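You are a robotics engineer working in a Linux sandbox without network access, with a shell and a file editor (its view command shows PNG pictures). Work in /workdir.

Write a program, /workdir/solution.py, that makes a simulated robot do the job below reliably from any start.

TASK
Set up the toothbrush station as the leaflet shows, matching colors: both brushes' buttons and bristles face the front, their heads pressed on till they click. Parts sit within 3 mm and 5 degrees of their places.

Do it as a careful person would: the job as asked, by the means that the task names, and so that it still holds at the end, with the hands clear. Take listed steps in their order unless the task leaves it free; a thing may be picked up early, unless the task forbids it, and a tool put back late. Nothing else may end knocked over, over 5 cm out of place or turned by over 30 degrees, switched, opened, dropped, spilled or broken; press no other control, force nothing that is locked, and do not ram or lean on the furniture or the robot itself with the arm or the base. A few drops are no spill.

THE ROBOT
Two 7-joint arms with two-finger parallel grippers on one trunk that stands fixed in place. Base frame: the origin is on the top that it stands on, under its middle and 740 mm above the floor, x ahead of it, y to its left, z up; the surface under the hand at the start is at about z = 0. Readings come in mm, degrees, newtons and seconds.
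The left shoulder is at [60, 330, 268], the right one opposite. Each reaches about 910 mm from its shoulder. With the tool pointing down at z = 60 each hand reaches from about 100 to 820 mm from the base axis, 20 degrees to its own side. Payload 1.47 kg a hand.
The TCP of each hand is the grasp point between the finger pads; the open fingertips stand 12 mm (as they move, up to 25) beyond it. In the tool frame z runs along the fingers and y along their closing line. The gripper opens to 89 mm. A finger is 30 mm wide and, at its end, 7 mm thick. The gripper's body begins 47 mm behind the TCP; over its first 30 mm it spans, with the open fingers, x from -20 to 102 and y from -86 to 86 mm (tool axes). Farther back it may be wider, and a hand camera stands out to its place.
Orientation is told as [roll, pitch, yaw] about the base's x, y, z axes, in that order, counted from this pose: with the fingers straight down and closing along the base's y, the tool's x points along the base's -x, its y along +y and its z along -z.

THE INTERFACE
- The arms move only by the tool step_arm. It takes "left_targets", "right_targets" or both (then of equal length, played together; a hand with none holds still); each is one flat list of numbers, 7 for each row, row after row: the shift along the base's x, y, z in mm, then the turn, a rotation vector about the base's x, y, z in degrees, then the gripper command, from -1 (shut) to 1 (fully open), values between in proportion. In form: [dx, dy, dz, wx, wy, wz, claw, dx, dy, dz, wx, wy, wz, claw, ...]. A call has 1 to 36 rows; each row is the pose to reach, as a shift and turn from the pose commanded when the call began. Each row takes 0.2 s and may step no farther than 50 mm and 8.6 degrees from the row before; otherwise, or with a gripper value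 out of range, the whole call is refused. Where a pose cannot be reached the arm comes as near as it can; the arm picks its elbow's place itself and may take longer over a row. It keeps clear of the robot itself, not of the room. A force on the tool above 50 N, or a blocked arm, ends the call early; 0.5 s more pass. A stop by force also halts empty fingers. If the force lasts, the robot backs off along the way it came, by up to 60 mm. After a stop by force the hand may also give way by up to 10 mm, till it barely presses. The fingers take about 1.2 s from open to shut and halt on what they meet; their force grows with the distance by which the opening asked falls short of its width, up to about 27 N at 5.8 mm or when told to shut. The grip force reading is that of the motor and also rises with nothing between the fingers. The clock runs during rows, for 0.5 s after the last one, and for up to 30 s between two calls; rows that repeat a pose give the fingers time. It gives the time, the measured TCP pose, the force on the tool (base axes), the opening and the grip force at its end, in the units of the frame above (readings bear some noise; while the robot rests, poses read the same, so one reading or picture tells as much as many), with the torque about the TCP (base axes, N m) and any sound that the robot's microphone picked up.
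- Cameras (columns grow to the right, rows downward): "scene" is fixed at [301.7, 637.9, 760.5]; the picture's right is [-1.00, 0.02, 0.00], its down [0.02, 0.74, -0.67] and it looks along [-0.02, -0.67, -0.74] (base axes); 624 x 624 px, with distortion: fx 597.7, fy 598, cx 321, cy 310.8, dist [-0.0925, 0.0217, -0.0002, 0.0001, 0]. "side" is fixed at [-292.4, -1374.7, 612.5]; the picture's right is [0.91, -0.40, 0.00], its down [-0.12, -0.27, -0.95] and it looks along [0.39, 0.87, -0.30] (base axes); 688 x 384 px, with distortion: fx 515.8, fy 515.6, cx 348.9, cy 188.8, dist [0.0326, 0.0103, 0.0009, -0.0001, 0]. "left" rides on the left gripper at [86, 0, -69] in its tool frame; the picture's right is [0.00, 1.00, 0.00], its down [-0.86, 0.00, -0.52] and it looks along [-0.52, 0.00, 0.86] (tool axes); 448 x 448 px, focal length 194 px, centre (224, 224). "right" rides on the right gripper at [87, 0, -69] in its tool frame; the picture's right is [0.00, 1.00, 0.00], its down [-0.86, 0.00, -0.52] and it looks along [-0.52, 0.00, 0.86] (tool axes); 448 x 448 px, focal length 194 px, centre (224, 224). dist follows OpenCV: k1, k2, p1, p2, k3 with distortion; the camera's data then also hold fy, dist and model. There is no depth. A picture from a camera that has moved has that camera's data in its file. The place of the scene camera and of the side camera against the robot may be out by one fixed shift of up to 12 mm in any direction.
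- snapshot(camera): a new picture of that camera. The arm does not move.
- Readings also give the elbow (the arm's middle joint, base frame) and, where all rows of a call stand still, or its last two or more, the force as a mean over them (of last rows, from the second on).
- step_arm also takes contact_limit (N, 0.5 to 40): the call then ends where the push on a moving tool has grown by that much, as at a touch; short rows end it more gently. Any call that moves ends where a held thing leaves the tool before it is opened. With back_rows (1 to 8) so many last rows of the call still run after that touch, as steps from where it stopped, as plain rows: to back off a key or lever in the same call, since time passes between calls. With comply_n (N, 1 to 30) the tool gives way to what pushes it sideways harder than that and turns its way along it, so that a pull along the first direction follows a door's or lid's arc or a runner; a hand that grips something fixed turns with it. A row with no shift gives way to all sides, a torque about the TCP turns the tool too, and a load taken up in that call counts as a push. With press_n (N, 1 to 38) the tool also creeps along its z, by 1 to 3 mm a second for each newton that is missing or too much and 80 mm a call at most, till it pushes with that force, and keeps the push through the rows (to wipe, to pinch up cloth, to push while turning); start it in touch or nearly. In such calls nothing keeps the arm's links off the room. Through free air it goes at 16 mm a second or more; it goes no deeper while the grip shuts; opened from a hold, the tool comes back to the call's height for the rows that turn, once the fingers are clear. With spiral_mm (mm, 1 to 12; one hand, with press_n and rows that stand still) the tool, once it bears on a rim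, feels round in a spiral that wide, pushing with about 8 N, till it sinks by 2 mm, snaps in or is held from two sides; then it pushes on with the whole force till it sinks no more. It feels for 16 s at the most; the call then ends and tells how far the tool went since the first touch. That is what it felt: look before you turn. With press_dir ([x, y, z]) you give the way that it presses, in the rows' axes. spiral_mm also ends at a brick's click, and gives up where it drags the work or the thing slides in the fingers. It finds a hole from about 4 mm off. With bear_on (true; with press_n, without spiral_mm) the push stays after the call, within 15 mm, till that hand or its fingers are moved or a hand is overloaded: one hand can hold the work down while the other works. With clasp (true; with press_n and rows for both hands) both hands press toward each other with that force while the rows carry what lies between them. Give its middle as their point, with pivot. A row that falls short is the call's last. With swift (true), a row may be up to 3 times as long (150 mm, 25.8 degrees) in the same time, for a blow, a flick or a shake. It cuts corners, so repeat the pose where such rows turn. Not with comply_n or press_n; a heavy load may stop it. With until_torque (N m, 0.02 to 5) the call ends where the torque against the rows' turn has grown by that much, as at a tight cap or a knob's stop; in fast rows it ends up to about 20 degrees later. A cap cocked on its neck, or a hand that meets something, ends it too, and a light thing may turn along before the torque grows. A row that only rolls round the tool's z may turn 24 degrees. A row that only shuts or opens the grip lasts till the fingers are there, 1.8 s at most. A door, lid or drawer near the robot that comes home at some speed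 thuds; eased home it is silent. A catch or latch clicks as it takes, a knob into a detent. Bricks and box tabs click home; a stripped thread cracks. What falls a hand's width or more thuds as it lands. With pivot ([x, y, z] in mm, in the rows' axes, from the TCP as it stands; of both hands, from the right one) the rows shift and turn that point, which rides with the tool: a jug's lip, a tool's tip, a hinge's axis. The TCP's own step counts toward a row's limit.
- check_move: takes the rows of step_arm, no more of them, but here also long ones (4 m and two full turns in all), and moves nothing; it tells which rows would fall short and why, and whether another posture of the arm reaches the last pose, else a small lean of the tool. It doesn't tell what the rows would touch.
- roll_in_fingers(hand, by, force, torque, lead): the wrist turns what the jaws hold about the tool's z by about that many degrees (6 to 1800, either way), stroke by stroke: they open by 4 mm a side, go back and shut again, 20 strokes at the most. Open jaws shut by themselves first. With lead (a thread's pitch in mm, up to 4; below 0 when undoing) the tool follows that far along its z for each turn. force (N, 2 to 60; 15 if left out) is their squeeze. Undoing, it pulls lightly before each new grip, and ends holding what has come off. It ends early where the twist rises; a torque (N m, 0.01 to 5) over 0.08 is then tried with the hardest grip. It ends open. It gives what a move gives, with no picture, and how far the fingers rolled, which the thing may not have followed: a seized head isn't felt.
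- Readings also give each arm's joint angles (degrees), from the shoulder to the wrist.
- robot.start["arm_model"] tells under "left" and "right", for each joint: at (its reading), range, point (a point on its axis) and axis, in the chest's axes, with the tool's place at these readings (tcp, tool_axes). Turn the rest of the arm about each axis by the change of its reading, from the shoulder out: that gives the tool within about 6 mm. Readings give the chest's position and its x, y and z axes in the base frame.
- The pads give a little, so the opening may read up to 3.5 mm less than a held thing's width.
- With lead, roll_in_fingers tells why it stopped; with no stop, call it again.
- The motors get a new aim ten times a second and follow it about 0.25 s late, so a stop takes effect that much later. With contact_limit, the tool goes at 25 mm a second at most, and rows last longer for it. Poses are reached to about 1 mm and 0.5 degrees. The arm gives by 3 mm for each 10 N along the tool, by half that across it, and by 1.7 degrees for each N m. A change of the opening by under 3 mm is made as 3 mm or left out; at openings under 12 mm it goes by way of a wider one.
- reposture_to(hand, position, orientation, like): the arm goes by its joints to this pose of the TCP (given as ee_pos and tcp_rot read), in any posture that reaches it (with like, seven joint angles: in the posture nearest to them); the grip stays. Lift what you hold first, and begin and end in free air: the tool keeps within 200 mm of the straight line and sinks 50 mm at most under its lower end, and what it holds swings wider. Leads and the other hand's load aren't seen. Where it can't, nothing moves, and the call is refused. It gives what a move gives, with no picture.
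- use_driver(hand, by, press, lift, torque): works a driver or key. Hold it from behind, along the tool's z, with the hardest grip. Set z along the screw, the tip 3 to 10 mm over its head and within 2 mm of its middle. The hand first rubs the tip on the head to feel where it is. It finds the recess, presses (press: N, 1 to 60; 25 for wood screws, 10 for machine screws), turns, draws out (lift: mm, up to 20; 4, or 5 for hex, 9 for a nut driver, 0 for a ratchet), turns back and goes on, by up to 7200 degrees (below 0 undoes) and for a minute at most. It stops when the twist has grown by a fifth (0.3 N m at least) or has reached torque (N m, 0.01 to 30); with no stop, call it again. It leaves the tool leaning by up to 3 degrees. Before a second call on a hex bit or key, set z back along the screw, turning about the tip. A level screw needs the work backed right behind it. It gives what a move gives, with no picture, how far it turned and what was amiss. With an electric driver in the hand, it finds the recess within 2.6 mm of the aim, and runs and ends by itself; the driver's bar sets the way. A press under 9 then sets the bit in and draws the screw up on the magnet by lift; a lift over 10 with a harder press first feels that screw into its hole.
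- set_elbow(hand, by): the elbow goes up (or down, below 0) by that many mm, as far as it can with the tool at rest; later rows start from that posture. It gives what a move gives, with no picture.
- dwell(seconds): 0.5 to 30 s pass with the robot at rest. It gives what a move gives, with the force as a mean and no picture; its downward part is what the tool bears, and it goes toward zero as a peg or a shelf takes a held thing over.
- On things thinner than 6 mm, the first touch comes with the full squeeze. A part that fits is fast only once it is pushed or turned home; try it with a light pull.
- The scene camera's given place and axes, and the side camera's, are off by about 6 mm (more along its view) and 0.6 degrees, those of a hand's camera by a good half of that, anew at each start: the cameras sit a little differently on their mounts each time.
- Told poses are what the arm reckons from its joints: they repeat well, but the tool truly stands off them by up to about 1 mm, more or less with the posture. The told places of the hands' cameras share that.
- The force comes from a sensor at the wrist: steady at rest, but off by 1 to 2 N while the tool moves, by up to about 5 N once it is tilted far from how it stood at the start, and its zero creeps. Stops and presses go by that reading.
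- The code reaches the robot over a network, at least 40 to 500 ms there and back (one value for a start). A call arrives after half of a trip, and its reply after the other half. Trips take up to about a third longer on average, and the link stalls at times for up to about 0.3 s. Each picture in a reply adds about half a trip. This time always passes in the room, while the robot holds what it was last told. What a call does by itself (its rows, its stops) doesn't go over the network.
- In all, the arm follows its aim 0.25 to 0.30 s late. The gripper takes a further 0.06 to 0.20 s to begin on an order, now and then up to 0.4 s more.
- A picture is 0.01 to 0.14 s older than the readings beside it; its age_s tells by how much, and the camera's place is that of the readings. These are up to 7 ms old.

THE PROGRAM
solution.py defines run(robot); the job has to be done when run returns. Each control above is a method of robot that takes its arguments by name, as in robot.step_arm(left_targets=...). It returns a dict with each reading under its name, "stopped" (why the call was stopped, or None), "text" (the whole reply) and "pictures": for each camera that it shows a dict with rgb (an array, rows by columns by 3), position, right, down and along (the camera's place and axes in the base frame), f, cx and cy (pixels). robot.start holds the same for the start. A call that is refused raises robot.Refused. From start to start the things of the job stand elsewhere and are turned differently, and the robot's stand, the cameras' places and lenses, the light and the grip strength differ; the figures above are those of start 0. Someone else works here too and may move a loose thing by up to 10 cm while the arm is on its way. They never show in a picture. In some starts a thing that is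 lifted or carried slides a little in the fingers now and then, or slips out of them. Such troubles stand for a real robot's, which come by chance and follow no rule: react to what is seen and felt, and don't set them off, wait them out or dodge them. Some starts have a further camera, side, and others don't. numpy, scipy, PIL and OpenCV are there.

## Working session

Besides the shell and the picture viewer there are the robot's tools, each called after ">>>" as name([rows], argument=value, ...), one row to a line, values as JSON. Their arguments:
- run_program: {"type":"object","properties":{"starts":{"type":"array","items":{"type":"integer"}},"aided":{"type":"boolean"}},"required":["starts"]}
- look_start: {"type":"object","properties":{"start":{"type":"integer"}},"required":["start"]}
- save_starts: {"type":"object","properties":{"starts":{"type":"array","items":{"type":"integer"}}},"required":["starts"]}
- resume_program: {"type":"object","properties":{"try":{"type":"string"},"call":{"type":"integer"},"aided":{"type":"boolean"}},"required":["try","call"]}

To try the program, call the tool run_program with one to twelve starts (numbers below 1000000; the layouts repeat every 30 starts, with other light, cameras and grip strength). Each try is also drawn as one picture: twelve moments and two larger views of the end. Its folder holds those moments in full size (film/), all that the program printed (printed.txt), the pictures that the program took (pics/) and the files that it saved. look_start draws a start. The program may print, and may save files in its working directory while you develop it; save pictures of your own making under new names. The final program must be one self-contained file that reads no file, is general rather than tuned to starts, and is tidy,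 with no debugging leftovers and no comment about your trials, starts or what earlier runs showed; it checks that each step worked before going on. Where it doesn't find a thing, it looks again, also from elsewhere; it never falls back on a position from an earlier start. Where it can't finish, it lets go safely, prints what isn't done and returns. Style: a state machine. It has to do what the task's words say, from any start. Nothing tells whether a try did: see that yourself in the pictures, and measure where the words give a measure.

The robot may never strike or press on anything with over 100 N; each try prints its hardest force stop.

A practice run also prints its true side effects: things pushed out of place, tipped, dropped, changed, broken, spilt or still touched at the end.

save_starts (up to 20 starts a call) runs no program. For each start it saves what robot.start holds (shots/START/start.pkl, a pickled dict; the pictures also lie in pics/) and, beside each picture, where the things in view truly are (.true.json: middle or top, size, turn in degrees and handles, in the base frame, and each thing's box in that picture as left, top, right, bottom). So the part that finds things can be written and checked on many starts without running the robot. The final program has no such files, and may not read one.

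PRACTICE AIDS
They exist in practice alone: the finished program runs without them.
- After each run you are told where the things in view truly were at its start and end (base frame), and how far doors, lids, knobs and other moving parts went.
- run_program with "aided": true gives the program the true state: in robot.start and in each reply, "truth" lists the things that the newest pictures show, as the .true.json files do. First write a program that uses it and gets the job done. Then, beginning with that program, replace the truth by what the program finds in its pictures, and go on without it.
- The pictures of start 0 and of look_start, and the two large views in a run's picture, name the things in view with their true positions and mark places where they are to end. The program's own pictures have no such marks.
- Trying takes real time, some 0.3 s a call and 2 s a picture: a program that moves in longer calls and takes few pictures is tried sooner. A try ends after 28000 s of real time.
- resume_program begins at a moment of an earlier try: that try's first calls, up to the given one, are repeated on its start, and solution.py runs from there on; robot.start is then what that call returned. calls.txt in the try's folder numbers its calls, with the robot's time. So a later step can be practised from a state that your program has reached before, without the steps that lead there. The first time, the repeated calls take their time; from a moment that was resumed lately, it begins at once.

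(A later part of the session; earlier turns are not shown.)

```bash
cd /workdir; cat /tmp/mock_a.txt | grep START | sed 's/\[(.*)\]//' | cut -c1-200; sed -n '38,400p' runs/017_start9/printed.txt | grep -v '^      #[0-9]* picture' | sed 's/ | base err.*lean 0\.[0-9]\/0//; s/stopped in row.*asked; the c/TOUCH/; s/ elb .*J7 [-0-9]*//' | grep -v 'lim None' | cut -c1-230 | head -190
```

```text
START 0  0 ok [] sim 324 pics 42 calls 104 cpu 19 ['WINDING -14 345']
START 1  0 ok [] sim 315 pics 39 calls 103 cpu 19 []
START 2  0 ok [] sim 315 pics 42 calls 107 cpu 19 ['set down cover']
START 3  0 ok [] sim 298 pics 39 calls 99 cpu 20 []
START 4  0 ok [] sim 309 pics 42 calls 106 cpu 20 ['touch rim sand timer 1.2']
START 5  0 ok [] sim 352 pics 47 calls 111 cpu 25 []
START 6  0 ok [] sim 304 pics 40 calls 101 cpu 20 ['touch rim sand timer 1.6']
START 7  0 ok [] sim 316 pics 42 calls 105 cpu 22 ['set down blue handle']
START 8  0 ok [] sim 355 pics 47 calls 113 cpu 24 []
START 9  0 ok [] sim 294 pics 39 calls 99 cpu 18 []
START 10  0 ok [] sim 342 pics 47 calls 109 cpu 22 []
START 11  0 ok [] sim 311 pics 41 calls 106 cpu 16 []
START 12  0 ok [] sim 312 pics 42 calls 102 cpu 18 []
START 13  0 ok [] sim 298 pics 39 calls 99 cpu 17 []
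START 14  0 ok [] sim 349 pics 47 calls 112 cpu 22 []
START 15  0 ok [] sim 302 pics 39 calls 99 cpu 19 []
START 16  0 ok [] sim 355 pics 47 calls 113 cpu 24 []
START 17  0 ok [] sim 300 pics 39 calls 99 cpu 19 []
START 18  0 BAD  sim 229 pics 35 calls 71 cpu 35 ['set down pink handle']
START 19  0 ok [] sim 300 pics 39 calls 99 cpu 20 []
START 20  0 ok [] sim 320 pics 42 calls 107 cpu 21 ['set down cover']
START 21  0 ok [] sim 303 pics 39 calls 101 cpu 18 []
START 22  0 BAD  sim 509 pics 83 calls 144 cpu 43 []
START 23  0 ok [] sim 322 pics 43 calls 108 cpu 21 ['set down blue handle', 'touch rim sand timer 1.2']
START 24  0 ok [] sim 315 pics 42 calls 105 cpu 22 ['set down blue handle']
START 25  0 ok [] sim 318 pics 39 calls 103 cpu 19 []
START 26  0 ok [] sim 310 pics 39 calls 102 cpu 17 []
START 27  0 ok [] sim 315 pics 41 calls 102 cpu 21 []
START 28  0 ok [] sim 362 pics 49 calls 117 cpu 23 []
START 29  0 ok [] sim 555 pics 85 calls 162 cpu 48 ['set down sand timer']
      #20 check right hand would fall short: row 5, 6, 7 (row 5: the arm would meet the other arm; short by 95.0 mm and 0.0 degrees; another posture of the arm reaches the last pose)
   48   222 CHOOSE    0.2s drawer right hold z10 pick [   0.1    0.3 -180.   255.5  508.4] place [   0.     0.2 -180.   236.3  405.8] open 32 rel 30 short 0 SEAT
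   55   248 APPROACH  0.1s drawer err [ 0.9  1.4 -0.3] yaw 0.1 lean 0.5/0
        fits drawer:0.92/1585
      #25 r rows 7 lim 6 at [206.6, 236.7, 37.1] [0.0, -0.4, 179.9] miss [0.2 0.4 0.3] F [-0.2, -0.2, 0.2] gap 32.3  
   60   268 GRASP     0.0s drawer err [ 1.   0.9 -0.1] yaw 0.3 lean 0.5/0
   62   276 CARRY     0.0s 
      FORGET base
   62   278 ALIGN     0.1s drawer err [ 0.7 -0.1 -0.4] yaw 0.3 lean 0.4/0 | base MISSING | in hand [-0.2 -0.   0.3] [ 0.1 -0.1 -0.2]
        fits base:0.31/417 base:0.00/0 base:0.00/0
   62   278 REPLAN    0.0s 
   77   297 FIND      0.6s 
        board err [ 0.3  0.8 -7.3] yaw 0.1 lean 0.1/0
        base MISSING
        drawer err [ 1.  -0.1 -1.1] yaw 0.3 lean 0.3/0
        sand timer err [ 0.   0.9 -0.2] lean 0.2/0
        green head err [ 0.4  0.1 -1.7] yaw 0.6 lean 0.2/0
        yellow head err [ 0.5  0.2 -2. ] yaw -0.1 lean 0.1/0
        cover err [ 0.7  0.2 -2.3] lean 0.2/0
        cup err [-0.5  1.   0.6] lean 0.2/0
        pink handle err [0.1 1.2 0.6] yaw -0.7 lean 0.1/0
        blue handle err [0.1 1.2 0.2] yaw -1.0 lean 0.0/0
        blue head err [ 0.3 -0.2 -2.1] yaw -0.1 lean 0.1/0
        pink head err [ 0.5  0.3 -2.1] yaw -0.3 lean 0.1/0
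        mounts [[-2.94, -0.58, 11.62, -0.33, -0.01, -0.02], [0.72, -0.06, 2.88, -0.11, 0.28, -0.02]]
        fits base:0.19/388 base:0.09/1006
   94   322 FIND      0.8s 
        board err [ 0.3  0.8 -7.3] yaw 0.1 lean 0.1/0
        base err [ 1.1  1.5 -0.3] yaw -0.0 lean 0.1/0
        drawer err [ 0.6 -0.8 -1.2] yaw 0.1 lean 0.0/0
        sand timer err [ 0.   0.9 -0.2] lean 0.2/0
        green head err [ 0.4  0.1 -1.7] yaw 0.6 lean 0.2/0
        yellow head err [ 0.5  0.2 -2. ] yaw -0.1 lean 0.1/0
        cover err [ 0.7  0.2 -2.3] lean 0.2/0
        cup err [-0.5  1.   0.6] lean 0.2/0
        pink handle err [0.1 1.2 0.6] yaw -0.7 lean 0.1/0
        blue handle err [0.1 1.2 0.2] yaw -1.0 lean 0.0/0
        blue head err [ 0.3 -0.2 -2.1] yaw -0.1 lean 0.1/0
        pink head err [ 0.5  0.3 -2.1] yaw -0.3 lean 0.1/0
        mounts [[-2.94, -0.58, 11.62, -0.33, -0.01, -0.02], [0.72, -0.06, 2.88, -0.11, 0.28, -0.02]]
        fits base:0.83/1628 base:0.83/1625
   94   323 REPLAN    0.0s drawer right hold z10 pick [  -0.    -0.  -170.   207.2  349.8] place [  -0.    -0.  -180.2  236.6  407. ] open 32 rel 30 short 0 SEAT
   98   327 CARRY     0.0s 
      FORGET base
   98   328 ALIGN     0.1s drawer err [ 1.   0.2 -0.5] yaw -0.0 lean 0.2/0 | base MISSING | in hand [ 0. -0.  0.] [0. 0. 0.]
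        fits base:0.35/429 base:0.00/0 base:0.00/0
   98   328 REPLAN    0.0s 
  113   347 FIND      0.7s 
        board err [ 0.3  0.8 -7.3] yaw 0.1 lean 0.1/0
        base MISSING
        drawer err [ 0.7 -0.4 -0.2] yaw -0.7 lean 0.2/0
        sand timer err [ 0.   0.9 -0.2] lean 0.2/0
        green head err [ 0.4  0.1 -1.7] yaw 0.6 lean 0.2/0
        yellow head err [ 0.5  0.2 -2. ] yaw -0.1 lean 0.1/0
        cover err [ 0.7  0.2 -2.3] lean 0.2/0
        cup err [-0.5  1.   0.6] lean 0.2/0
        pink handle err [0.1 1.2 0.6] yaw -0.7 lean 0.1/0
        blue handle err [0.1 1.2 0.2] yaw -1.0 lean 0.0/0
        blue head err [ 0.3 -0.2 -2.1] yaw -0.1 lean 0.1/0
        pink head err [ 0.5  0.3 -2.1] yaw -0.3 lean 0.1/0
        mounts [[-2.94, -0.58, 11.62, -0.33, -0.01, -0.02], [0.72, -0.06, 2.88, -0.11, 0.28, -0.02]]
        fits base:0.09/507 base:0.17/1097
  130   371 FIND      0.8s 
        board err [ 0.3  0.8 -7.3] yaw 0.1 lean 0.1/0
        base err [ 1.1  1.6 -0.3] yaw 0.0 lean 0.1/0
        drawer err [ 0.5 -0.3 -0.8] yaw 0.2 lean 0.3/0
        sand timer err [ 0.   0.9 -0.2] lean 0.2/0
        green head err [ 0.4  0.1 -1.7] yaw 0.6 lean 0.2/0
        yellow head err [ 0.5  0.2 -2. ] yaw -0.1 lean 0.1/0
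        cover err [ 0.7  0.2 -2.3] lean 0.2/0
        cup err [-0.5  1.   0.6] lean 0.2/0
        pink handle err [0.1 1.2 0.6] yaw -0.7 lean 0.1/0
        blue handle err [0.1 1.2 0.2] yaw -1.0 lean 0.0/0
        blue head err [ 0.3 -0.2 -2.1] yaw -0.1 lean 0.1/0
        pink head err [ 0.5  0.3 -2.1] yaw -0.3 lean 0.1/0
        mounts [[-2.94, -0.58, 11.62, -0.33, -0.01, -0.02], [0.72, -0.06, 2.88, -0.11, 0.28, -0.02]]
        fits base:0.83/1619 base:0.83/1619
  130   373 REPLAN    0.0s drawer right hold z10 pick [  -0.     0.1 -170.   207.1  350.2] place [  -0.1    0.  -180.1  236.5  407.1] open 32 rel 30 short 0 SEAT
  134   377 CARRY     0.0s 
  134   378 ALIGN     0.2s drawer err [ 0.6  0.8 -0.5] yaw -0.1 lean 0.2/0 | in hand [-0.1 -0.3  0.6] [-0.3  0.1 -0.7]
        fits base:0.42/429 drawer:0.73/1664 drawer:0.18/1709 drawer:0.29/1967
      #63 r rows 29 lim 6 at [326.8, 71.0, 43.2] [0.0, -0.3, 179.5] miss [-5.2 -0.2 -0.5] F [-1.0, 0.4, 0.1] gap 16.0 stopped in row 29 (right hand): the force on the tool changed by as much as was asked; the 
  141   386 INSERT    0.0s drawer err [ 1.   0.5 -0.6] yaw 0.3 lean 0.4/0 | out 0.2
  144   390 RELEASE   0.0s 
  144   390 VERIFY    0.2s drawer err [1.8 0.6 0.1] yaw -0.3 lean 0.1/0 | off [0.5 0.2 0.2 0.3] placed True
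        fits base:0.85/2018 drawer:0.67/174
  150   396 CHOOSE    0.3s sand timer left hold z68 pick [  0.1   0.1  60.   76.5 245.4] place [  0.    0.1   0.   34.9 386.9] open 37.6 rel 35.6 short 0 SEAT
  154   400 APPROACH  0.1s sand timer err [ 0.5  0.5 -0.3] lean 0.1/0
        fits sand timer:0.94/200
      #72 l rows 9 lim 6 at [360.0, 241.0, 87.1] [0.1, -0.1, 60.1] miss [ 0.5 -0.5  0.1] F [-0.1, 0.1, 0.1] gap 37.6  
  160   406 GRASP     0.0s sand timer err [ 1.1  0.2 -0.3] lean 0.1/1
  163   411 CARRY     0.0s 
  163   412 ALIGN     0.2s sand timer err [ 0.9 -0.3 -0.9] lean 0.4/1 | in hand [-0.9  0.   0.5] [-0.4  0.   0.1]
        fits base:0.86/1682 sand timer:0.86/216 sand timer:0.90/219 sand timer:0.73/245
      #76 l rows 14 lim 6 at [429.2, 69.6, 113.1] [-0.5, 0.1, 0.1] miss [ 0.5 -0.5  4.4] F [-0.4, 0.5, 1.6] gap 21.6 stopped in row 14 (left hand): the force on the tool changed by as much as was asked; the  
  167   417 INSERT    0.0s sand timer err [ 1.1 -0.5 -0.6] lean 0.2/0 | out -0.6
  170   420 RELEASE   0.0s 
  170   421 VERIFY    0.2s sand timer err [ 0.9 -0.6 -0.1] lean 0.2/0 | off [-0.1  0.9  0.2  0. ] placed True
        fits base:0.88/1453 sand timer:0.89/147
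  174   425 CHOOSE    0.1s green head right hold z70 pick [ -0.    0.2   0.6  33.1 294.7] place [ -0.1   0.   -0.1  43.5 406.3] open 26.7 rel 24.7 short 0 SEAT
  178   429 APPROACH  0.1s green head err [ 1.2 -0.1 -0.6] yaw 0.3 lean 0.2/0
        fits green head:0.85/98 green head:0.88/99
      #85 r rows 6 lim 6 at [358.9, -130.9, 98.6] [0.0, 0.2, 0.5] miss [-0.5 -0.7  0.1] F [0.2, 0.1, 0.2] gap 26.9  
  182   433 GRASP     0.0s green head err [ 1.5 -0.8 -1.6] yaw 0.3 lean 0.2/0
  186   437 CARRY     0.0s 
  186   438 ALIGN     0.2s green head err [ 1.2 -0.2 -1.4] yaw 3.2 lean 1.0/1 | in hand [ 0.8 -0.   0.5] [ 0.1 -1.  -2.8]
        fits base:0.77/1341 green head:0.87/169 green head:0.77/161 green head:0.74/172
      #89 r rows 13 lim 6 at [399.8, -9.5, 132.1] [-0.3, 1.0, -2.9] miss [0.1 0.5 3.4] F [-0.4, -0.3, 1.0] gap 11.1 stopped in row 13 (right hand): the force on the tool changed by as much as was asked; the 
  189   443 INSERT    0.0s green head err [ 0.7 -0.7 -1.5] yaw 2.9 lean 0.4/0 | out -1.6
  192   446 RELEASE   0.0s 
  192   447 VERIFY    0.2s green head err [ 0.5 -0.9  0.2] yaw 0.7 lean 0.1/0 | off [0.  0.  0.1 2.2] placed True
        fits base:0.80/1204 green head:0.87/82 green head:0.88/82
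  192   447 CHOOSE    0.2s yellow head right hold z70 pick [ -0.1   0.1  -0.1  42.7 234. ] place [ -0.1   0.   -0.1  41.3 390.8] open 26.7 rel 15.2 short 8.5 SEAT
  195   451 APPROACH  0.1s yellow head err [ 0.8  0.2 -1.1] yaw 1.2 lean 0.1/0
        fits yellow head:0.83/109 yellow head:0.85/110
      #97 r rows 6 lim 6 at [278.4, -130.2, 97.6] [-0.2, 0.1, 1.1] miss [-0.3 -0.6 -0.4] F [0.3, 0.1, 0.3] gap 24.8  
  200   456 GRASP     0.0s yellow head err [ 2.   0.1 -1.9] yaw 1.2 lean 0.2/0
  204   461 CARRY     0.1s 
  204   462 ALIGN     0.2s yellow head err [ 0.7 -0.8 -1.8] yaw 2.1 lean 0.2/0 | in hand [ 0.5 -0.2  0. ] [-0.2 -0.2 -1.3]
        fits base:0.77/1184 yellow head:0.81/178 yellow head:0.79/231 yellow head:0.72/216
      #101 r rows 10 lim 6 at [399.4, -33.2, 141.9] [-0.4, 0.4, -1.2] miss [0.3 0.5 0. ] F [0.3, -0.1, 0.1] gap 11.1  
  207   465 INSERT    0.0s yellow head err [ 0.6 -0.6 -2.3] yaw 2.1 lean 0.3/0 | out 8.5
  210   468 RELEASE   0.0s 
  210   469 VERIFY    0.2s yellow head err [ 0.7 -0.1  0.2] yaw 1.1 lean 0.4/0 | off [-0.   0.3  0.4  6.2] placed False
        fits base:0.80/1098 yellow head:0.73/86 yellow head:0.80/97
  210   471 CHOOSE    1.1s cover right hold z104 pick [ -0.2   0.2   0.   28.4 368.7] place [  0.   -0.   -0.   23.4 395.9] open 33.5 rel 31.5 short 0 ASIDE
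  213   475 APPROACH  0.1s cover err [ 2.  -0.4 -1.6] lean 0.3/0
        fits cover:0.54/335
      #109 r rows 6 lim 6 at [437.2, -128.2, 130.6] [-0.3, 0.2, 0.1] miss [-0.1 -0.   0.2] F [0.1, 0.1, 0.0] gap 33.2  
  218   480 GRASP     0.0s cover err [ 2.  -0.4 -2.6] lean 0.3/0
  220   483 CARRY     0.0s 
  220   484 ALIGN     0.2s cover err [-0.9 -2.5 -2.1] lean 0.7/0 | in hand [ 3.1 -1.6 -0.2] [-0.4 -0.5  0.4]
        fits base:0.66/644 cover:0.54/401 cover:0.29/338 cover:0.26/323
      #113 r rows 9 lim 6 at [481.2, -146.8, 130.1] [-0.3, 0.4, 0.1] miss [-0.6  0.5  3. ] F [-0.4, -0.6, 1.1] gap 17.6 stopped in row 9 (right hand): the force on the tool changed by as much as was asked; the  
  223   489 INSERT    0.0s cover err [-0.9 -2.5 -1.7] lean 0.2/0 | out -2.0
  226   492 RELEASE   0.0s 
  226   493 VERIFY    0.1s cover err [ 1.  -0.2 -0. ] lean 0.1/0 | off [-26.6 149.3   0.3   0. ] placed False
        fits base:0.62/713 cover:0.52/344
      #117 check right hand would fall short: row 5, 6, 7, 8, 9, 10, 11, 12, 13 (row 5: joint 7 at its end (1 is at the shoulder); short by 5.0 mm and 94.0 degrees; another posture of the arm reaches the last pose)
  226   497 CHOOSE    1.7s yellow head right hold z16 pick [ 10.1   1.4 -83.9 119.8 353.4] place [  9.9   0.  -90.1 126.6 348.6] open 30 rel 28 short 0 SEAT
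  232   501 APPROACH  0.1s yellow head err [0.4 0.6 0.3] yaw 1.3 lean 0.2/0
        fits yellow head:0.88/95 yellow head:0.90/95
      #122 r rows 20 lim 6 at [399.1, -36.5, 78.3] [-0.2, 10.3, -83.5] miss [ 0.4 -0.1  0.1] F [-0.1, -0.2, 0.0] gap 31.5  
  239   509 GRASP     0.0s yellow head err [2.  0.7 0.3] yaw 0.3 lean 0.2/0
      #124 r rows 3 lim 6 at [399.3, -37.1, 78.2] [-0.1, 10.4, -89.8] miss [0.8 0.4 5. ] F [0.2, 0.5, 1.4] gap 13.2 stopped in row 3 (right hand): the force on the tool changed by as much as was asked; the  
  241   512 INSERT    0.0s yellow head err [1.3 0.3 0.2] yaw 0.0 lean 0.2/0 | out -0.0
  244   515 RELEASE   0.0s 
  244   516 VERIFY    0.2s yellow head err [ 0.8 -0.3  0.3] yaw 0.4 lean 0.8/0 | off [0.1 0.7 0.7 0.5] placed True
        fits base:0.85/1050 yellow head:0.83/141 yellow head:0.93/150
  244   517 CHOOSE    0.3s cover right hold z104 pick [  0.1  -0.1  -0.3  23.8 397.1] place [ -0.1   0.   -0.1  42.4 406.3] open 33.5 rel 31.5 short 0 SEAT
  248   522 APPROACH  0.1s cover err [ 1.4 -1.  -1.3] lean 0.1/0
        fits cover:0.54/340
      #132 r rows 6 lim 6 at [480.7, -147.0, 131.7] [0.2, 0.0, -0.4] miss [ 0.3  0.1 -0. ] F [-0.2, 0.0, 0.5] gap 33.2  
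  253   528 GRASP     0.0s cover err [ 1.5 -0.1 -1.3] lean 0.1/0
  257   533 CARRY     0.1s 
  257   534 ALIGN     0.3s cover err [-0.1 -1.8 -1.6] lean 0.3/0 | in hand [ 2.3 -1.6  0.7] [ 0.2 -0.2  0.1]
        fits base:0.72/805 cover:0.61/391 cover:0.39/288 cover:0.23/281
      #136 r rows 25 lim 6 at [401.1, -20.9, 157.4] [-0.1, 0.1, -0.1] miss [ 0.2 -0.6  3.3] F [-0.9, -0.6, 1.5] gap 17.6 stopped in row 25 (right hand): the force on the tool changed by as much as was asked; the 
  264   541 INSERT    0.0s cover err [-0.2 -1.8 -1.3] lean 0.3/1 | out -1.7
  266   544 RELEASE   0.0s 
  266   545 VERIFY    0.2s cover err [ 0.  -0.9  0. ] lean 0.1/0 | off [-0.4  0.6  0.1  0. ] placed True
        fits base:0.73/777 cover:0.61/342
  271   550 CHOOSE    0.9s cup left hold z68 pick [-10.2  17.4  30.   14.3 184.2] place [-10.1  17.4  29.9  46.5 371.2] open 69.5 rel 67.5 short 0 SEAT
  275   554 APPROACH  0.1s cup err [1.  1.  0.8] lean 0.2/0
        fits cup:0.87/185
      #145 l rows 10 lim 6 at [218.5, 351.6, 86.1] [0.0, 20.3, 30.1] miss [-0.5 -0.3 -0.1] F [0.2, 0.1, -0.5] gap 69.3  
  281   561 GRASP     0.0s cup err [1.2 1.  0.9] lean 0.2/0
  284   566 CARRY     0.0s 
  284   567 ALIGN     0.2s cup err [0.2 0.1 1.1] lean 1.0/0 | in hand [-0.1  0.2 -0.6] [-0.3  0.8  0.1]
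        fits base:0.90/731 cup:0.93/223 cup:0.55/233 cup:0.35/283
      #149 l rows 12 lim 6 at [401.3, 164.1, 112.7] [-0.2, 19.3, 30.0] miss [-0.1  0.7  5.7] F [-0.1, 1.0, 0.7] gap 53.5 stopped in row 12 (left hand): the force on the tool changed by as much as was asked; the  
  288   571 INSERT    0.0s cup err [ 0.6 -0.3  0.7] lean 0.1/0 | out 0.7
  290   574 RELEASE   0.0s 
  290   575 VERIFY    0.2s cup err [0.5 0.2 0.3] lean 0.5/0 | off [0.2 0.5 0.4 0. ] placed True
        fits base:0.87/729 cup:0.93/185
  290   576 CHOOSE    0.1s pink handle left hold z128 pick [ -0.1   0.1   4.3  14.8 325.5] place [ -0.1   0.   29.9  71.9 387.9] open 40.4 rel 38.4 short 0 SEAT
  294   579 APPROACH  0.1s pink handle err [0.4 0.5 0.9] yaw -2.1 lean 0.1/0
        fits pink handle:0.78/220 pink handle:0.81/224
      #157 l rows 15 lim 6 at [429.2, 260.4, 149.0] [-0.1, 0.0, 2.8] miss [ 0.5 -0.  -0.3] F [-0.3, 0.3, 0.0] gap 40.7  
  300   586 GRASP     0.0s pink handle err [0.2 0.4 0.7] yaw -2.1 lean 0.2/0
  304   592 CARRY     0.1s 
  304   593 ALIGN     0.3s pink handle err [-0.  -0.8  0.4] yaw -0.4 lean 0.3/0 | in hand [ 0.2 -0.6 -0.5] [-0.1  0.1 -1.8]
        fits base:0.80/412 pink handle:0.93/343 pink handle:0.93/343 pink handle:0.91/347
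      #161 l rows 15 lim 6 at [381.0, 40.2, 175.3] [-0.2, -0.1, 28.1] miss [ 0.5 -0.6  5.6] F [-0.3, 0.2, 2.1] gap 24.4 stopped in row 15 (left hand): the force on the tool changed by as much as was asked; the  
  309   599 INSERT    0.0s pink handle err [ 0.9 -0.5  1.4] yaw -0.1 lean 0.1/1 | out 0.6
  311   602 RELEASE   0.0s 
  311   602 VERIFY    0.2s pink handle err [-0.5 -0.4  0.9] yaw 1.0 lean 0.5/0 | off [0.1 1.3 0.4 1.1] placed True
        fits base:0.84/399 pink handle:0.87/225 pink handle:0.87/219
  311   603 CHOOSE    0.1s blue handle left hold z128 pick [ -0.   -0.   49.   47.2 319.1] place [ -0.1   0.   29.9  65.4 353.7] open 40.4 rel 38.4 short 0 SEAT
  315   606 APPROACH  0.1s blue handle err [ 0.1  0.2 -0.1] yaw -0.4 lean 0.0/0
```

View /workdir/runs/017_start9/film.png

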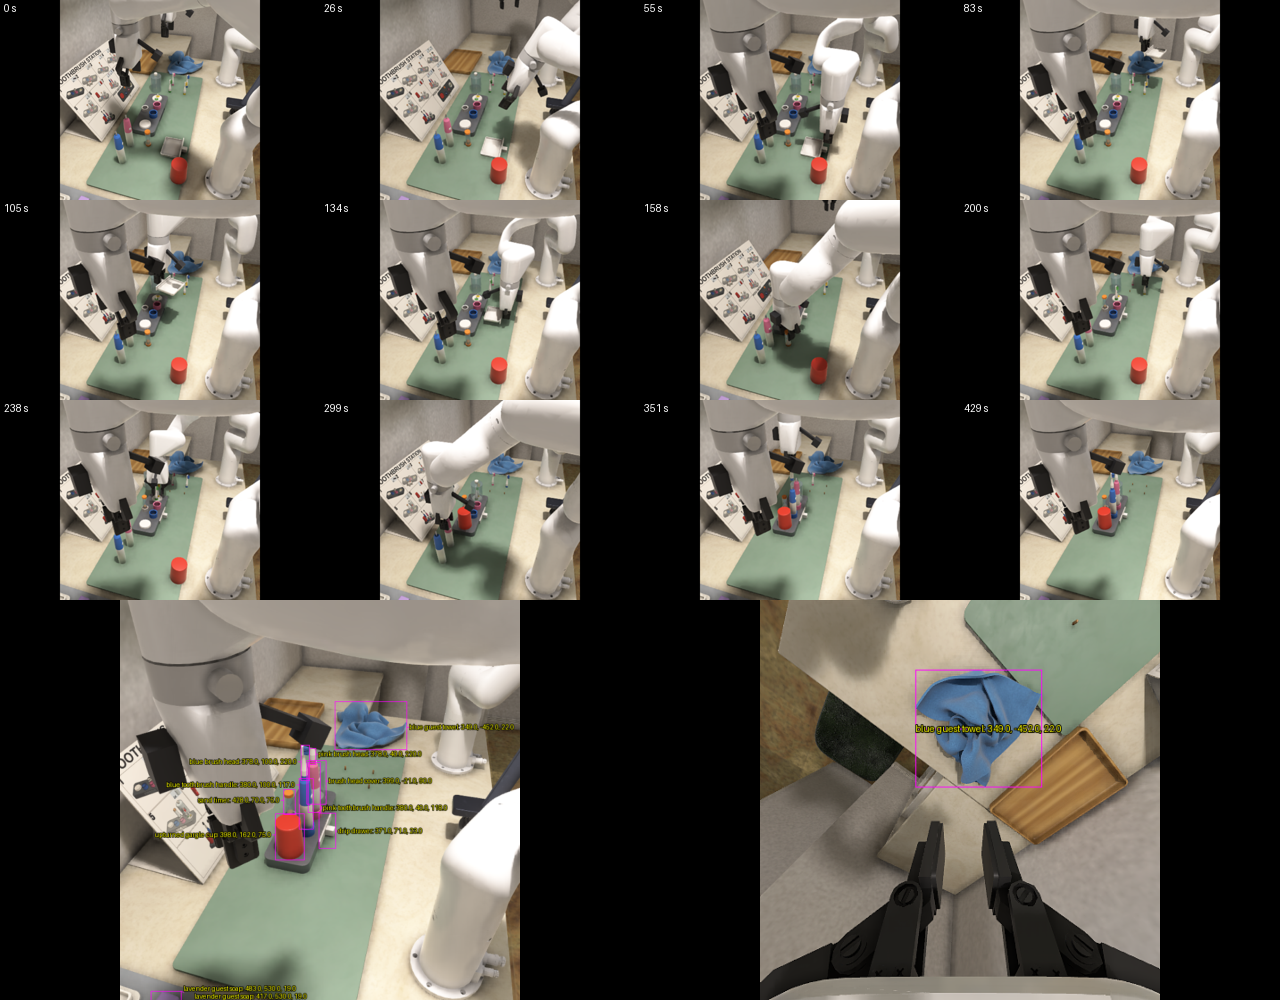

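```bash
cd /workdir; ls; ls runs | tail -8; wc -l src/*.py
```

```text
dev
pics
runs
shots
solution.py
src
start0
summ.py
013_start9
014_start9
015_start0
015_start9
016_start0
016_start9
017_start0
017_start9
  180 src/a_geom.py
  173 src/b_things.py
  380 src/c_sight.py
  211 src/d_scene.py
  121 src/e_arms.py
  286 src/f_plan.py
  371 src/g_job.py
 1722 total
```

```bash
cd /workdir; cat src/a_geom.py src/b_things.py
```

```text
"""Sets up the toothbrush station: a state machine over two arms, guided by the hand cameras."""
import heapq
import itertools
import re
from collections import Counter, namedtuple
from contextlib import suppress
from functools import cached_property, lru_cache, partial

import cv2
import numpy as np
from scipy.spatial.transform import Rotation

# ---------------------------------------------------------------------- poses (4 x 4; mm and degrees)

X, Y, Z = np.eye(3)
SAME = np.eye(4)


def pose(at=(0, 0, 0), turn=(0, 0, 0)):
    """A pose from a place and a rotation vector."""
    out = np.eye(4)
    out[:3, :3] = cv2.Rodrigues(np.radians(np.array(turn, float)))[0]
    out[:3, 3] = at
    return out


def spin(axis, angle):
    return pose(turn=axis * angle)


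def inverse(p):
    out = np.eye(4)
    out[:3, :3] = p[:3, :3].T
    out[:3, 3] = -p[:3, :3].T @ p[:3, 3]
    return out


def apply(p, points):
    return np.asarray(points, float) @ p[:3, :3].T + p[:3, 3]


def unit(v):
    return v / np.maximum(np.linalg.norm(v, axis=-1, keepdims=True), 1e-9)


def turn_between(a, b):
    """The rotation vector, in base axes, that takes pose a's axes to pose b's."""
    return Rotation.from_matrix(b[:3, :3] @ a[:3, :3].T).as_rotvec(degrees=True)


def angle_between(a, b):
    return float(np.linalg.norm(turn_between(a, b)))


def distance(a, b):
    return float(np.linalg.norm(a[:3, 3] - b[:3, 3]))


def blend(a, b, share):
    out = pose(turn=turn_between(a, b) * share) @ a
    out[:3, 3] = a[:3, 3] + (b[:3, 3] - a[:3, 3]) * share
    return out


def lean(p):
    """The angle of a pose's z from straight up."""
    return float(np.degrees(np.arccos(np.clip(p[2, 2], -1, 1))))


def lean_and_yaw(p):
    """Splits a pose's turn into a yaw and the level rotation vector that then tips it."""
    tip = unit(np.cross(Z, p[:3, 2])) * lean(p)
    level = pose(turn=-tip) @ p
    return tip, float(np.degrees(np.arctan2(level[1, 0], level[0, 0])))


def upright(p):
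    return pose(p[:3, 3], Z * lean_and_yaw(p)[1])


def nearest_turn(angle, to=0.0):
    return to + (angle - to + 180) % 360 - 180


DOWN = spin(Y, 180)


def tool_pose(at, yaw=0.0, pitch=0.0, roll=0.0):
    return pose(at) @ spin(Z, yaw) @ spin(Y, pitch) @ spin(X, roll) @ DOWN


# ---------------------------------------------------------------------- convex solids

class Solid:
    """A convex solid lofted through a stack of outlines, with sample points along its edges."""

    def __init__(self, rings, material, step=2.0):
        rings = np.array(rings, float)
        k, n, _ = rings.shape
        self.rings, self.material, self.corners = rings, material, rings.reshape(-1, 3)
        self.middle = self.corners.mean(0)
        self.radius = np.linalg.norm(self.corners - self.middle, axis=1).max()
        ahead = np.roll(rings, -1, axis=1)
        sides = np.cross(ahead[:-1] - rings[:-1], rings[1:] - rings[:-1]).reshape(-1, 3)
        caps = [np.cross(r - r.mean(0), a - r.mean(0)).sum(0) for r, a in zip(rings[[0, -1]], ahead[[0, -1]])]
        anchors = np.vstack([rings[:-1].reshape(-1, 3), rings[0, :1], rings[-1, :1]])
        normals = unit(np.vstack([sides, caps]))
        self.normals = normals * np.sign(((anchors - self.middle) * normals).sum(1))[:, None]
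        self.offsets = (anchors * self.normals).sum(1)
        side = np.arange((k - 1) * n).reshape(k - 1, n)
        layers = np.vstack([np.full(n, side.size), side, np.full(n, side.size + 1)])
        starts = np.vstack([self.corners, rings[:-1].reshape(-1, 3)])
        spans = np.vstack([ahead.reshape(-1, 3), rings[1:].reshape(-1, 3)]) - starts
        faces = np.vstack([np.stack([layers[:-1].ravel(), layers[1:].ravel()], 1),
                           np.stack([side.ravel(), np.roll(side, 1, axis=1).ravel()], 1)])
        counts = np.maximum(1, np.round(np.linalg.norm(spans, axis=1) / step)).astype(int)
        edge = np.repeat(np.arange(len(counts)), counts)
        share = np.concatenate([(np.arange(c) + 0.5) / c for c in counts])
        self.points = starts[edge] + spans[edge] * share[:, None]
        self.spans = spans[edge] / counts[edge, None]
        self.faces = faces[edge]
        self.sharp = (self.normals[self.faces[:, 0]] * self.normals[self.faces[:, 1]]).sum(1) < 0.6

    def outline(self, eye):
        """Which edge samples lie on the silhouette or on a crease that faces the eye."""
        front = (self.normals @ eye > self.offsets)[self.faces]
        return (front[:, 0] != front[:, 1]) | (self.sharp & front[:, 0])

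    def hit(self, eye, rays):
        """How far along each unit ray the solid begins (inf where it is missed)."""
        depth = np.full(len(rays), np.inf)
        to = self.middle - eye
        near = np.flatnonzero(to @ to - (rays @ to) ** 2 < self.radius ** 2)
        if len(near):
            rate = rays[near] @ self.normals.T
            at = (self.offsets - self.normals @ eye) / np.where(rate == 0, 1e-12, rate)
            enter = np.where(rate < 0, at, -np.inf).max(1)
            leave = np.where(rate >= 0, at, np.inf).min(1)
            depth[near] = np.where((enter < leave) & (enter > 0), enter, np.inf)
        return depth

    def room(self, points):
        """A lower bound of each point's distance from the solid (below 0 inside)."""
        return (points @ self.normals.T - self.offsets).max(1)

    def skin(self, count):
        """Points spread over the surface, and their outward normals."""
        rings = np.vstack([self.rings[:1] * 0 + self.rings[0].mean(0), self.rings,
                           self.rings[:1] * 0 + self.rings[-1].mean(0)])
        ahead = np.roll(rings, -1, axis=1)
        triangles = np.concatenate([np.stack([rings[:-1], ahead[:-1], rings[1:]], 2),
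                                    np.stack([ahead[1:], rings[1:], ahead[:-1]], 2)]).reshape(-1, 3, 3)
        areas = np.linalg.norm(np.cross(triangles[:, 1] - triangles[:, 0], triangles[:, 2] - triangles[:, 0]), axis=1)
        chosen = np.searchsorted(np.cumsum(areas) / areas.sum(), (np.arange(count) + 0.5) / count)
        shares = np.random.default_rng(0).dirichlet(np.ones(3), count)
        points = (triangles[chosen] * shares[:, :, None]).sum(1)
        return points, self.normals[(points @ self.normals.T - self.offsets).argmax(1)]


def lathe(profile, material, place=SAME, sides=32):
    """A solid of revolution about z from (z, radius) pairs."""
    angles = np.arange(sides) * 2 * np.pi / sides
    grow = 2 / (1 + np.cos(np.pi / sides))
    rings = [np.stack([r * grow * np.cos(angles), r * grow * np.sin(angles), np.full(sides, z)], 1)
             for z, r in profile]
    return Solid(apply(place, rings), material)


def block(xs, ys, zs, material, corner=0.0, place=SAME, step=2.0):
    """A box whose edges along z are rounded by corner."""
    outline = [(xs[i] + corner * (np.cos(a) + 1 - 2 * i), ys[j] + corner * (np.sin(a) + 1 - 2 * j))
               for quarter, (i, j) in enumerate([(1, 1), (0, 1), (0, 0), (1, 0)])
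               for a in np.radians(90 * quarter + np.linspace(0, 90, 6 if corner else 1))]
    return Solid(apply(place, [[(x, y, z) for x, y in outline] for z in zs]), material, step)


def wedge(*layers):
    """A solid of the gripper through level rectangles, each given as (z, xs, ys)."""
    return Solid([[(xs[1], ys[1], z), (xs[0], ys[1], z), (xs[0], ys[0], z), (xs[1], ys[0], z)]
                  for z, xs, ys in layers], "hidden", step=50)


# ---------------------------------------------------------------------- the things and the gripper
# A part's own frame has its origin at its foot, x to its back, y to its left and z up.

BOARD_TOP = 8.0
STANDING = 8.5
BOARD_HALF = np.array([160.0, 390.0])
BASE_TOP = 26.0

# Where the fingers may take a part: a point on its axis, the width there, how far the tips go past the
# point, the yaws of the hand that are allowed (None: any) and a cost.
Hold = namedtuple("Hold", "at width depth yaws cost")

# Where a part belongs: on what, its place there, the way in, that way's length past the mouth, from how
# far out the part starts along it, and how high above its resting place it goes in.
Seat = namedtuple("Seat", "on at way length hover lift", defaults=[0])


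class Thing:
    """A rigid thing, searched for by its first solid in steps of grain.

    Its pose is in the base frame, or in the tool's frame while an arm holds it. A thing that is round has no
    face; one that is round but for a button or bristles has these as its mark.
    """

    def __init__(self, name, solids, grain, holds=(), seat=None, faced=True, mark=None):
        self.name, self.solids, self.holds, self.seat, self.faced, self.mark = name, solids, holds, seat, faced, mark
        self.key, self.grain, self.lit = solids[0], grain, [solid for solid in solids if solid.material == "lit"]
        self.corners = np.vstack([s.corners for s in solids])
        self.low, self.high = self.corners.min(0), self.corners.max(0)
        self.middle = self.pivot = (self.low + self.high) / 2
        self.pose = self.holder = None
        self.placed = self.clicked = False

    @property
    def clicks(self):
        """Whether it is a push fit on another part."""
        return self.seat.on.seat is not None

    @property
    def centre(self):
        return apply(self.pose, self.middle)

    @lru_cache(None)
    def cloud(self):
        """Surface points a few millimetres apart."""
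        points = np.vstack([s.points for s in self.solids] + [s.skin(int(s.radius ** 2) + 20)[0] for s in self.solids])
        return points[np.unique(np.round(points / max(4.0, self.grain * 0.7)), axis=0, return_index=True)[1]]

    @lru_cache(None)
    def probes(self, of_mark=False):
        """Surface points that show, with their normals and tints."""
        found, solids = [], [self.mark] if of_mark else [solid for solid in self.solids if solid not in self.lit]
        for solid in solids:
            points, normals = solid.skin(max(32, 160 // len(solids), int(2 * solid.radius)))
            bare = np.all([other.room(points + normals * 0.5) > 0 for other in self.solids], axis=0)
            tints = np.full(bare.sum(), TINT_OF[MATERIALS.index(solid.material)], np.int32)
            found.append((points[bare].astype(np.float32), normals[bare].astype(np.float32), tints))
        return [np.concatenate(column) for column in zip(*found)]


def make_walls(board):
    """What stands round the board and is kept clear of: the table, the leaflet, and what lies past either end."""
    x, y = BOARD_HALF
    walls = [wedge((-100, (-900, 900), (-900, 900)), (-BOARD_TOP, (-900, 900), (-900, 900))),
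             wedge((-100, (-x, x), (-y, y)), (0, (-x, x), (-y, y))),
             wedge((-BOARD_TOP, (x + 16, x + 400), (-260, 260)), (265, (x + 150, x + 400), (-260, 260)))]
    walls += [wedge((-BOARD_TOP, (-x, x + 400), sorted((side * (y + 12), side * 900))),
                    (80, (-x, x + 400), sorted((side * (y + 70), side * 900)))) for side in (1, -1)]
    return [Solid(apply(board.pose, wall.rings), "hidden", step=500) for wall in walls]


def make_board():
    return Thing("board", [block((-160, 160), (-390, 390), (-BOARD_TOP, 0), "board", 12, step=8)], 24)


def make_base():
    solids = [lathe([(BASE_TOP, 18.5), (48, 18.5)], colour, pose((-18, y, 0)))
              for colour, y in (("pink", -30), ("blue", 30))]
    solids += [block((-50, 50), (-130, 130), (0, BASE_TOP), "grey", 15),
               block((-50.05, -49), (-46.2, 46.2), (4.2, 19), "black"),
               lathe([(BASE_TOP, 15), (42, 15)], "white", pose((31, 0, 0)))]
    solids += [lathe([(BASE_TOP, 25), (30, 25), (34, 23)], "white", pose((0, y, 0))) for y in (92, -92)]
    for colour, y in (("green", -80), ("yellow", -104)):
        solids += [lathe([(33, 9.3), (34.1, 9.3)], colour, pose((0, y, 0)), 16),
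                   lathe([(34, 2.5), (48, 2.5), (50, 1)], "white", pose((0, y, 0)), 8)]
    return Thing("base", solids, 8)


def make_drawer(base):
    tray, plate, knob = ((0, 72.4), (-44.7, 44.7)), ((-4, 0), (-50, 50)), ((-24, -4), (-8, 8))
    solids = [block(*tray, (0, 11.9), "white", 3), block(*plate, (0, 18.4), "white"), block(*knob, (0, 17.9), "white")]
    rim = [((69.4, 72.4), (-42, 42)), ((2, 70), (41.7, 44.7)), ((2, 70), (-44.7, -41.7))]
    solids += [block(*face, (z - 0.1, z), "lit") for face, z in [(plate, 18.5), (knob, 18)] + [(r, 12) for r in rim]]
    holds = [Hold((-22.5, 0, 10), 16, 7, (0, 180), 0), Hold((-20, 0, 9), 16, 3, (0, 180), 2)]
    return Thing("drawer", solids, 8, holds, Seat(base, (-50, 0, 4.2), X, 72.4, 90, 1.8))


def make_timer(base):
    solids = [lathe([(71, 10.8), (79.5, 10.8)], "orange"), lathe([(0, 10.8), (8, 10.8)], "orange"),
              lathe([(8, 10.5), (71, 10.5)], "tube")]
    holds = [Hold((0, 0, 68), 21.6, 15, None, 0), Hold((0, 0, 45), 21.6, 10, None, 2),
             Hold((0, 0, 14), 21.6, 12, None, 3)]
    return Thing("sand timer", solids, 4, holds, Seat(base, (31, 0, BASE_TOP), -Z, 16, 46), faced=False)


def make_head(colour, seat, depth):
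    solids = [block((-11, -2.3), (-4, 4), (59.5, 76), colour), lathe([(0, 6.3), (1, 6.9), (10, 6.9)], colour, sides=16),
              lathe([(10, 7), (24, 7), (36, 4.6)], "white", sides=16), lathe([(36, 4.6), (54.5, 3.2)], "white", sides=16),
              block((-2.3, 2.6), (-5.3, 5.3), (54.5, 77.5), "white", 1.5)]
    holds = [Hold((0, 0, 70), 10.7, depth, (0,), 0), Hold((0, 0, 70), 10.7, depth, (180,), 12),
             Hold((0, 0, 16), 14, 6, None, 22)]
    return Thing(colour + " head", solids, 3, holds, seat, mark=solids[0])


def make_cover(base):
    solids = [lathe([(91.5, 29), (93.5, 28.8), (95.5, 26.5)], "lid"), lathe([(0, 28.8), (91.5, 28.8)], "glass"),
              lathe([(95.5, 8.7), (106, 8.7), (108.5, 7.4), (110, 4.5)], "white", sides=16)]
    holds = [Hold((0, 0, 104), 17.5, 6, None, 0), Hold((0, 0, 72), 58, 12, None, 6)]
    return Thing("cover", solids, 4, holds, Seat(base, (0, -92, BASE_TOP), -Z, 8, 110), faced=False)


def make_cup(base):
    holds = [Hold((0, 0, 68), 53.5, 12, None, 0), Hold((0, 0, 48), 54.5, 12, None, 2),
             Hold((0, 0, 16), 56, 12, None, 3)]
    return Thing("cup", [lathe([(0, 28.3), (78.5, 25.9), (80, 24.4)], "red")], 8, holds,
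                 Seat(base, (0, 92, BASE_TOP), -Z, 8, 36), faced=False)


def make_handle(colour, base, y):
    button = pose((0, 0, 103.1), (0, -90, 0))
    solids = [lathe([(85, 14), (110, 13.25), (139.6, 10.95), (146.6, 6.3)], colour),
              lathe([(0, 13), (2, 14), (85, 14)], "white"),
              lathe([(146.6, 2.5), (162.4, 2.5), (165, 1)], "steel", sides=8),
              lathe([(12, 5.1), (14.6, 5.1)], "white", button, 16)]
    holds = [Hold((0, 0, 128), 24.4, 13, (0, 15, -15, 30, -30), 0),
             Hold((0, 0, 128), 24.4, 13, (180, 165, -165, 150, -150), 14), Hold((0, 0, 66), 28, 8, None, 14)]
    return Thing(colour + " handle", solids, 5, holds, Seat(base, (-18, y, BASE_TOP), -Z, 22, 50),
                 mark=lathe([(14, 3.2), (14.6, 3.2)], "white", button, 16))


def make_parts(base):
    """The parts in the leaflet's order."""
    pink, blue = make_handle("pink", base, -30), make_handle("blue", base, 30)
    spares = [make_head(colour, Seat(base, (0, y, 34), -Z, 16, 42), 5)
              for colour, y in (("green", -80), ("yellow", -104))]
    heads = [make_head(colour, Seat(handle, (0, 0, 146.6), -Z, 18.4, 44), 13)
             for colour, handle in (("blue", blue), ("pink", pink))]
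    return [make_drawer(base), make_timer(base), *spares, make_cover(base), make_cup(base), pink, blue, *heads]


def tip_reach(gap):
    """How far the fingertips stand beyond the TCP at this opening."""
    return float(np.sqrt(55 ** 2 - (gap / 2 - 8.9) ** 2) - 30)


@lru_cache(None)
def gripper(gap):
    """The hand's solids in the tool frame, for an opening in whole millimetres."""
    tip, half, elbow, wide, link = tip_reach(gap), gap / 2, 53 + 0.4 * gap, (-15, 15), (-17, 17)
    solids = []
    for side in (1, -1):
        def across(inner, outer):
            return sorted((side * inner, side * outer))
        solids += [wedge((tip - 6, wide, across(half, half + 7)), (tip, wide, across(half, half + 7))),
                   wedge((tip - 38, wide, across(half, half + 12)), (tip - 6, wide, across(half, half + 12))),
                   wedge((tip - 58, link, across(half, elbow)), (tip - 38, link, across(half, half + 18))),
                   wedge((-70, link, across(10, elbow)), (tip - 58, link, across(half, elbow)))]
    return solids + [wedge((-130, (-37, 37), (-52, 52)), (-47, (-26.5, 26.5), (-52, 52))),
                     wedge((-120, (-60, -30), (-25, 25)), (-75, (-60, -30), (-25, 25))),
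                     wedge((-130, (30, 108), (-16, 16)), (-96, (30, 108), (-16, 16)), (-58, (68, 108), (-16, 16))),
                     lathe([(-300, 62), (-170, 62), (-130, 48)], "hidden", sides=8)]
```

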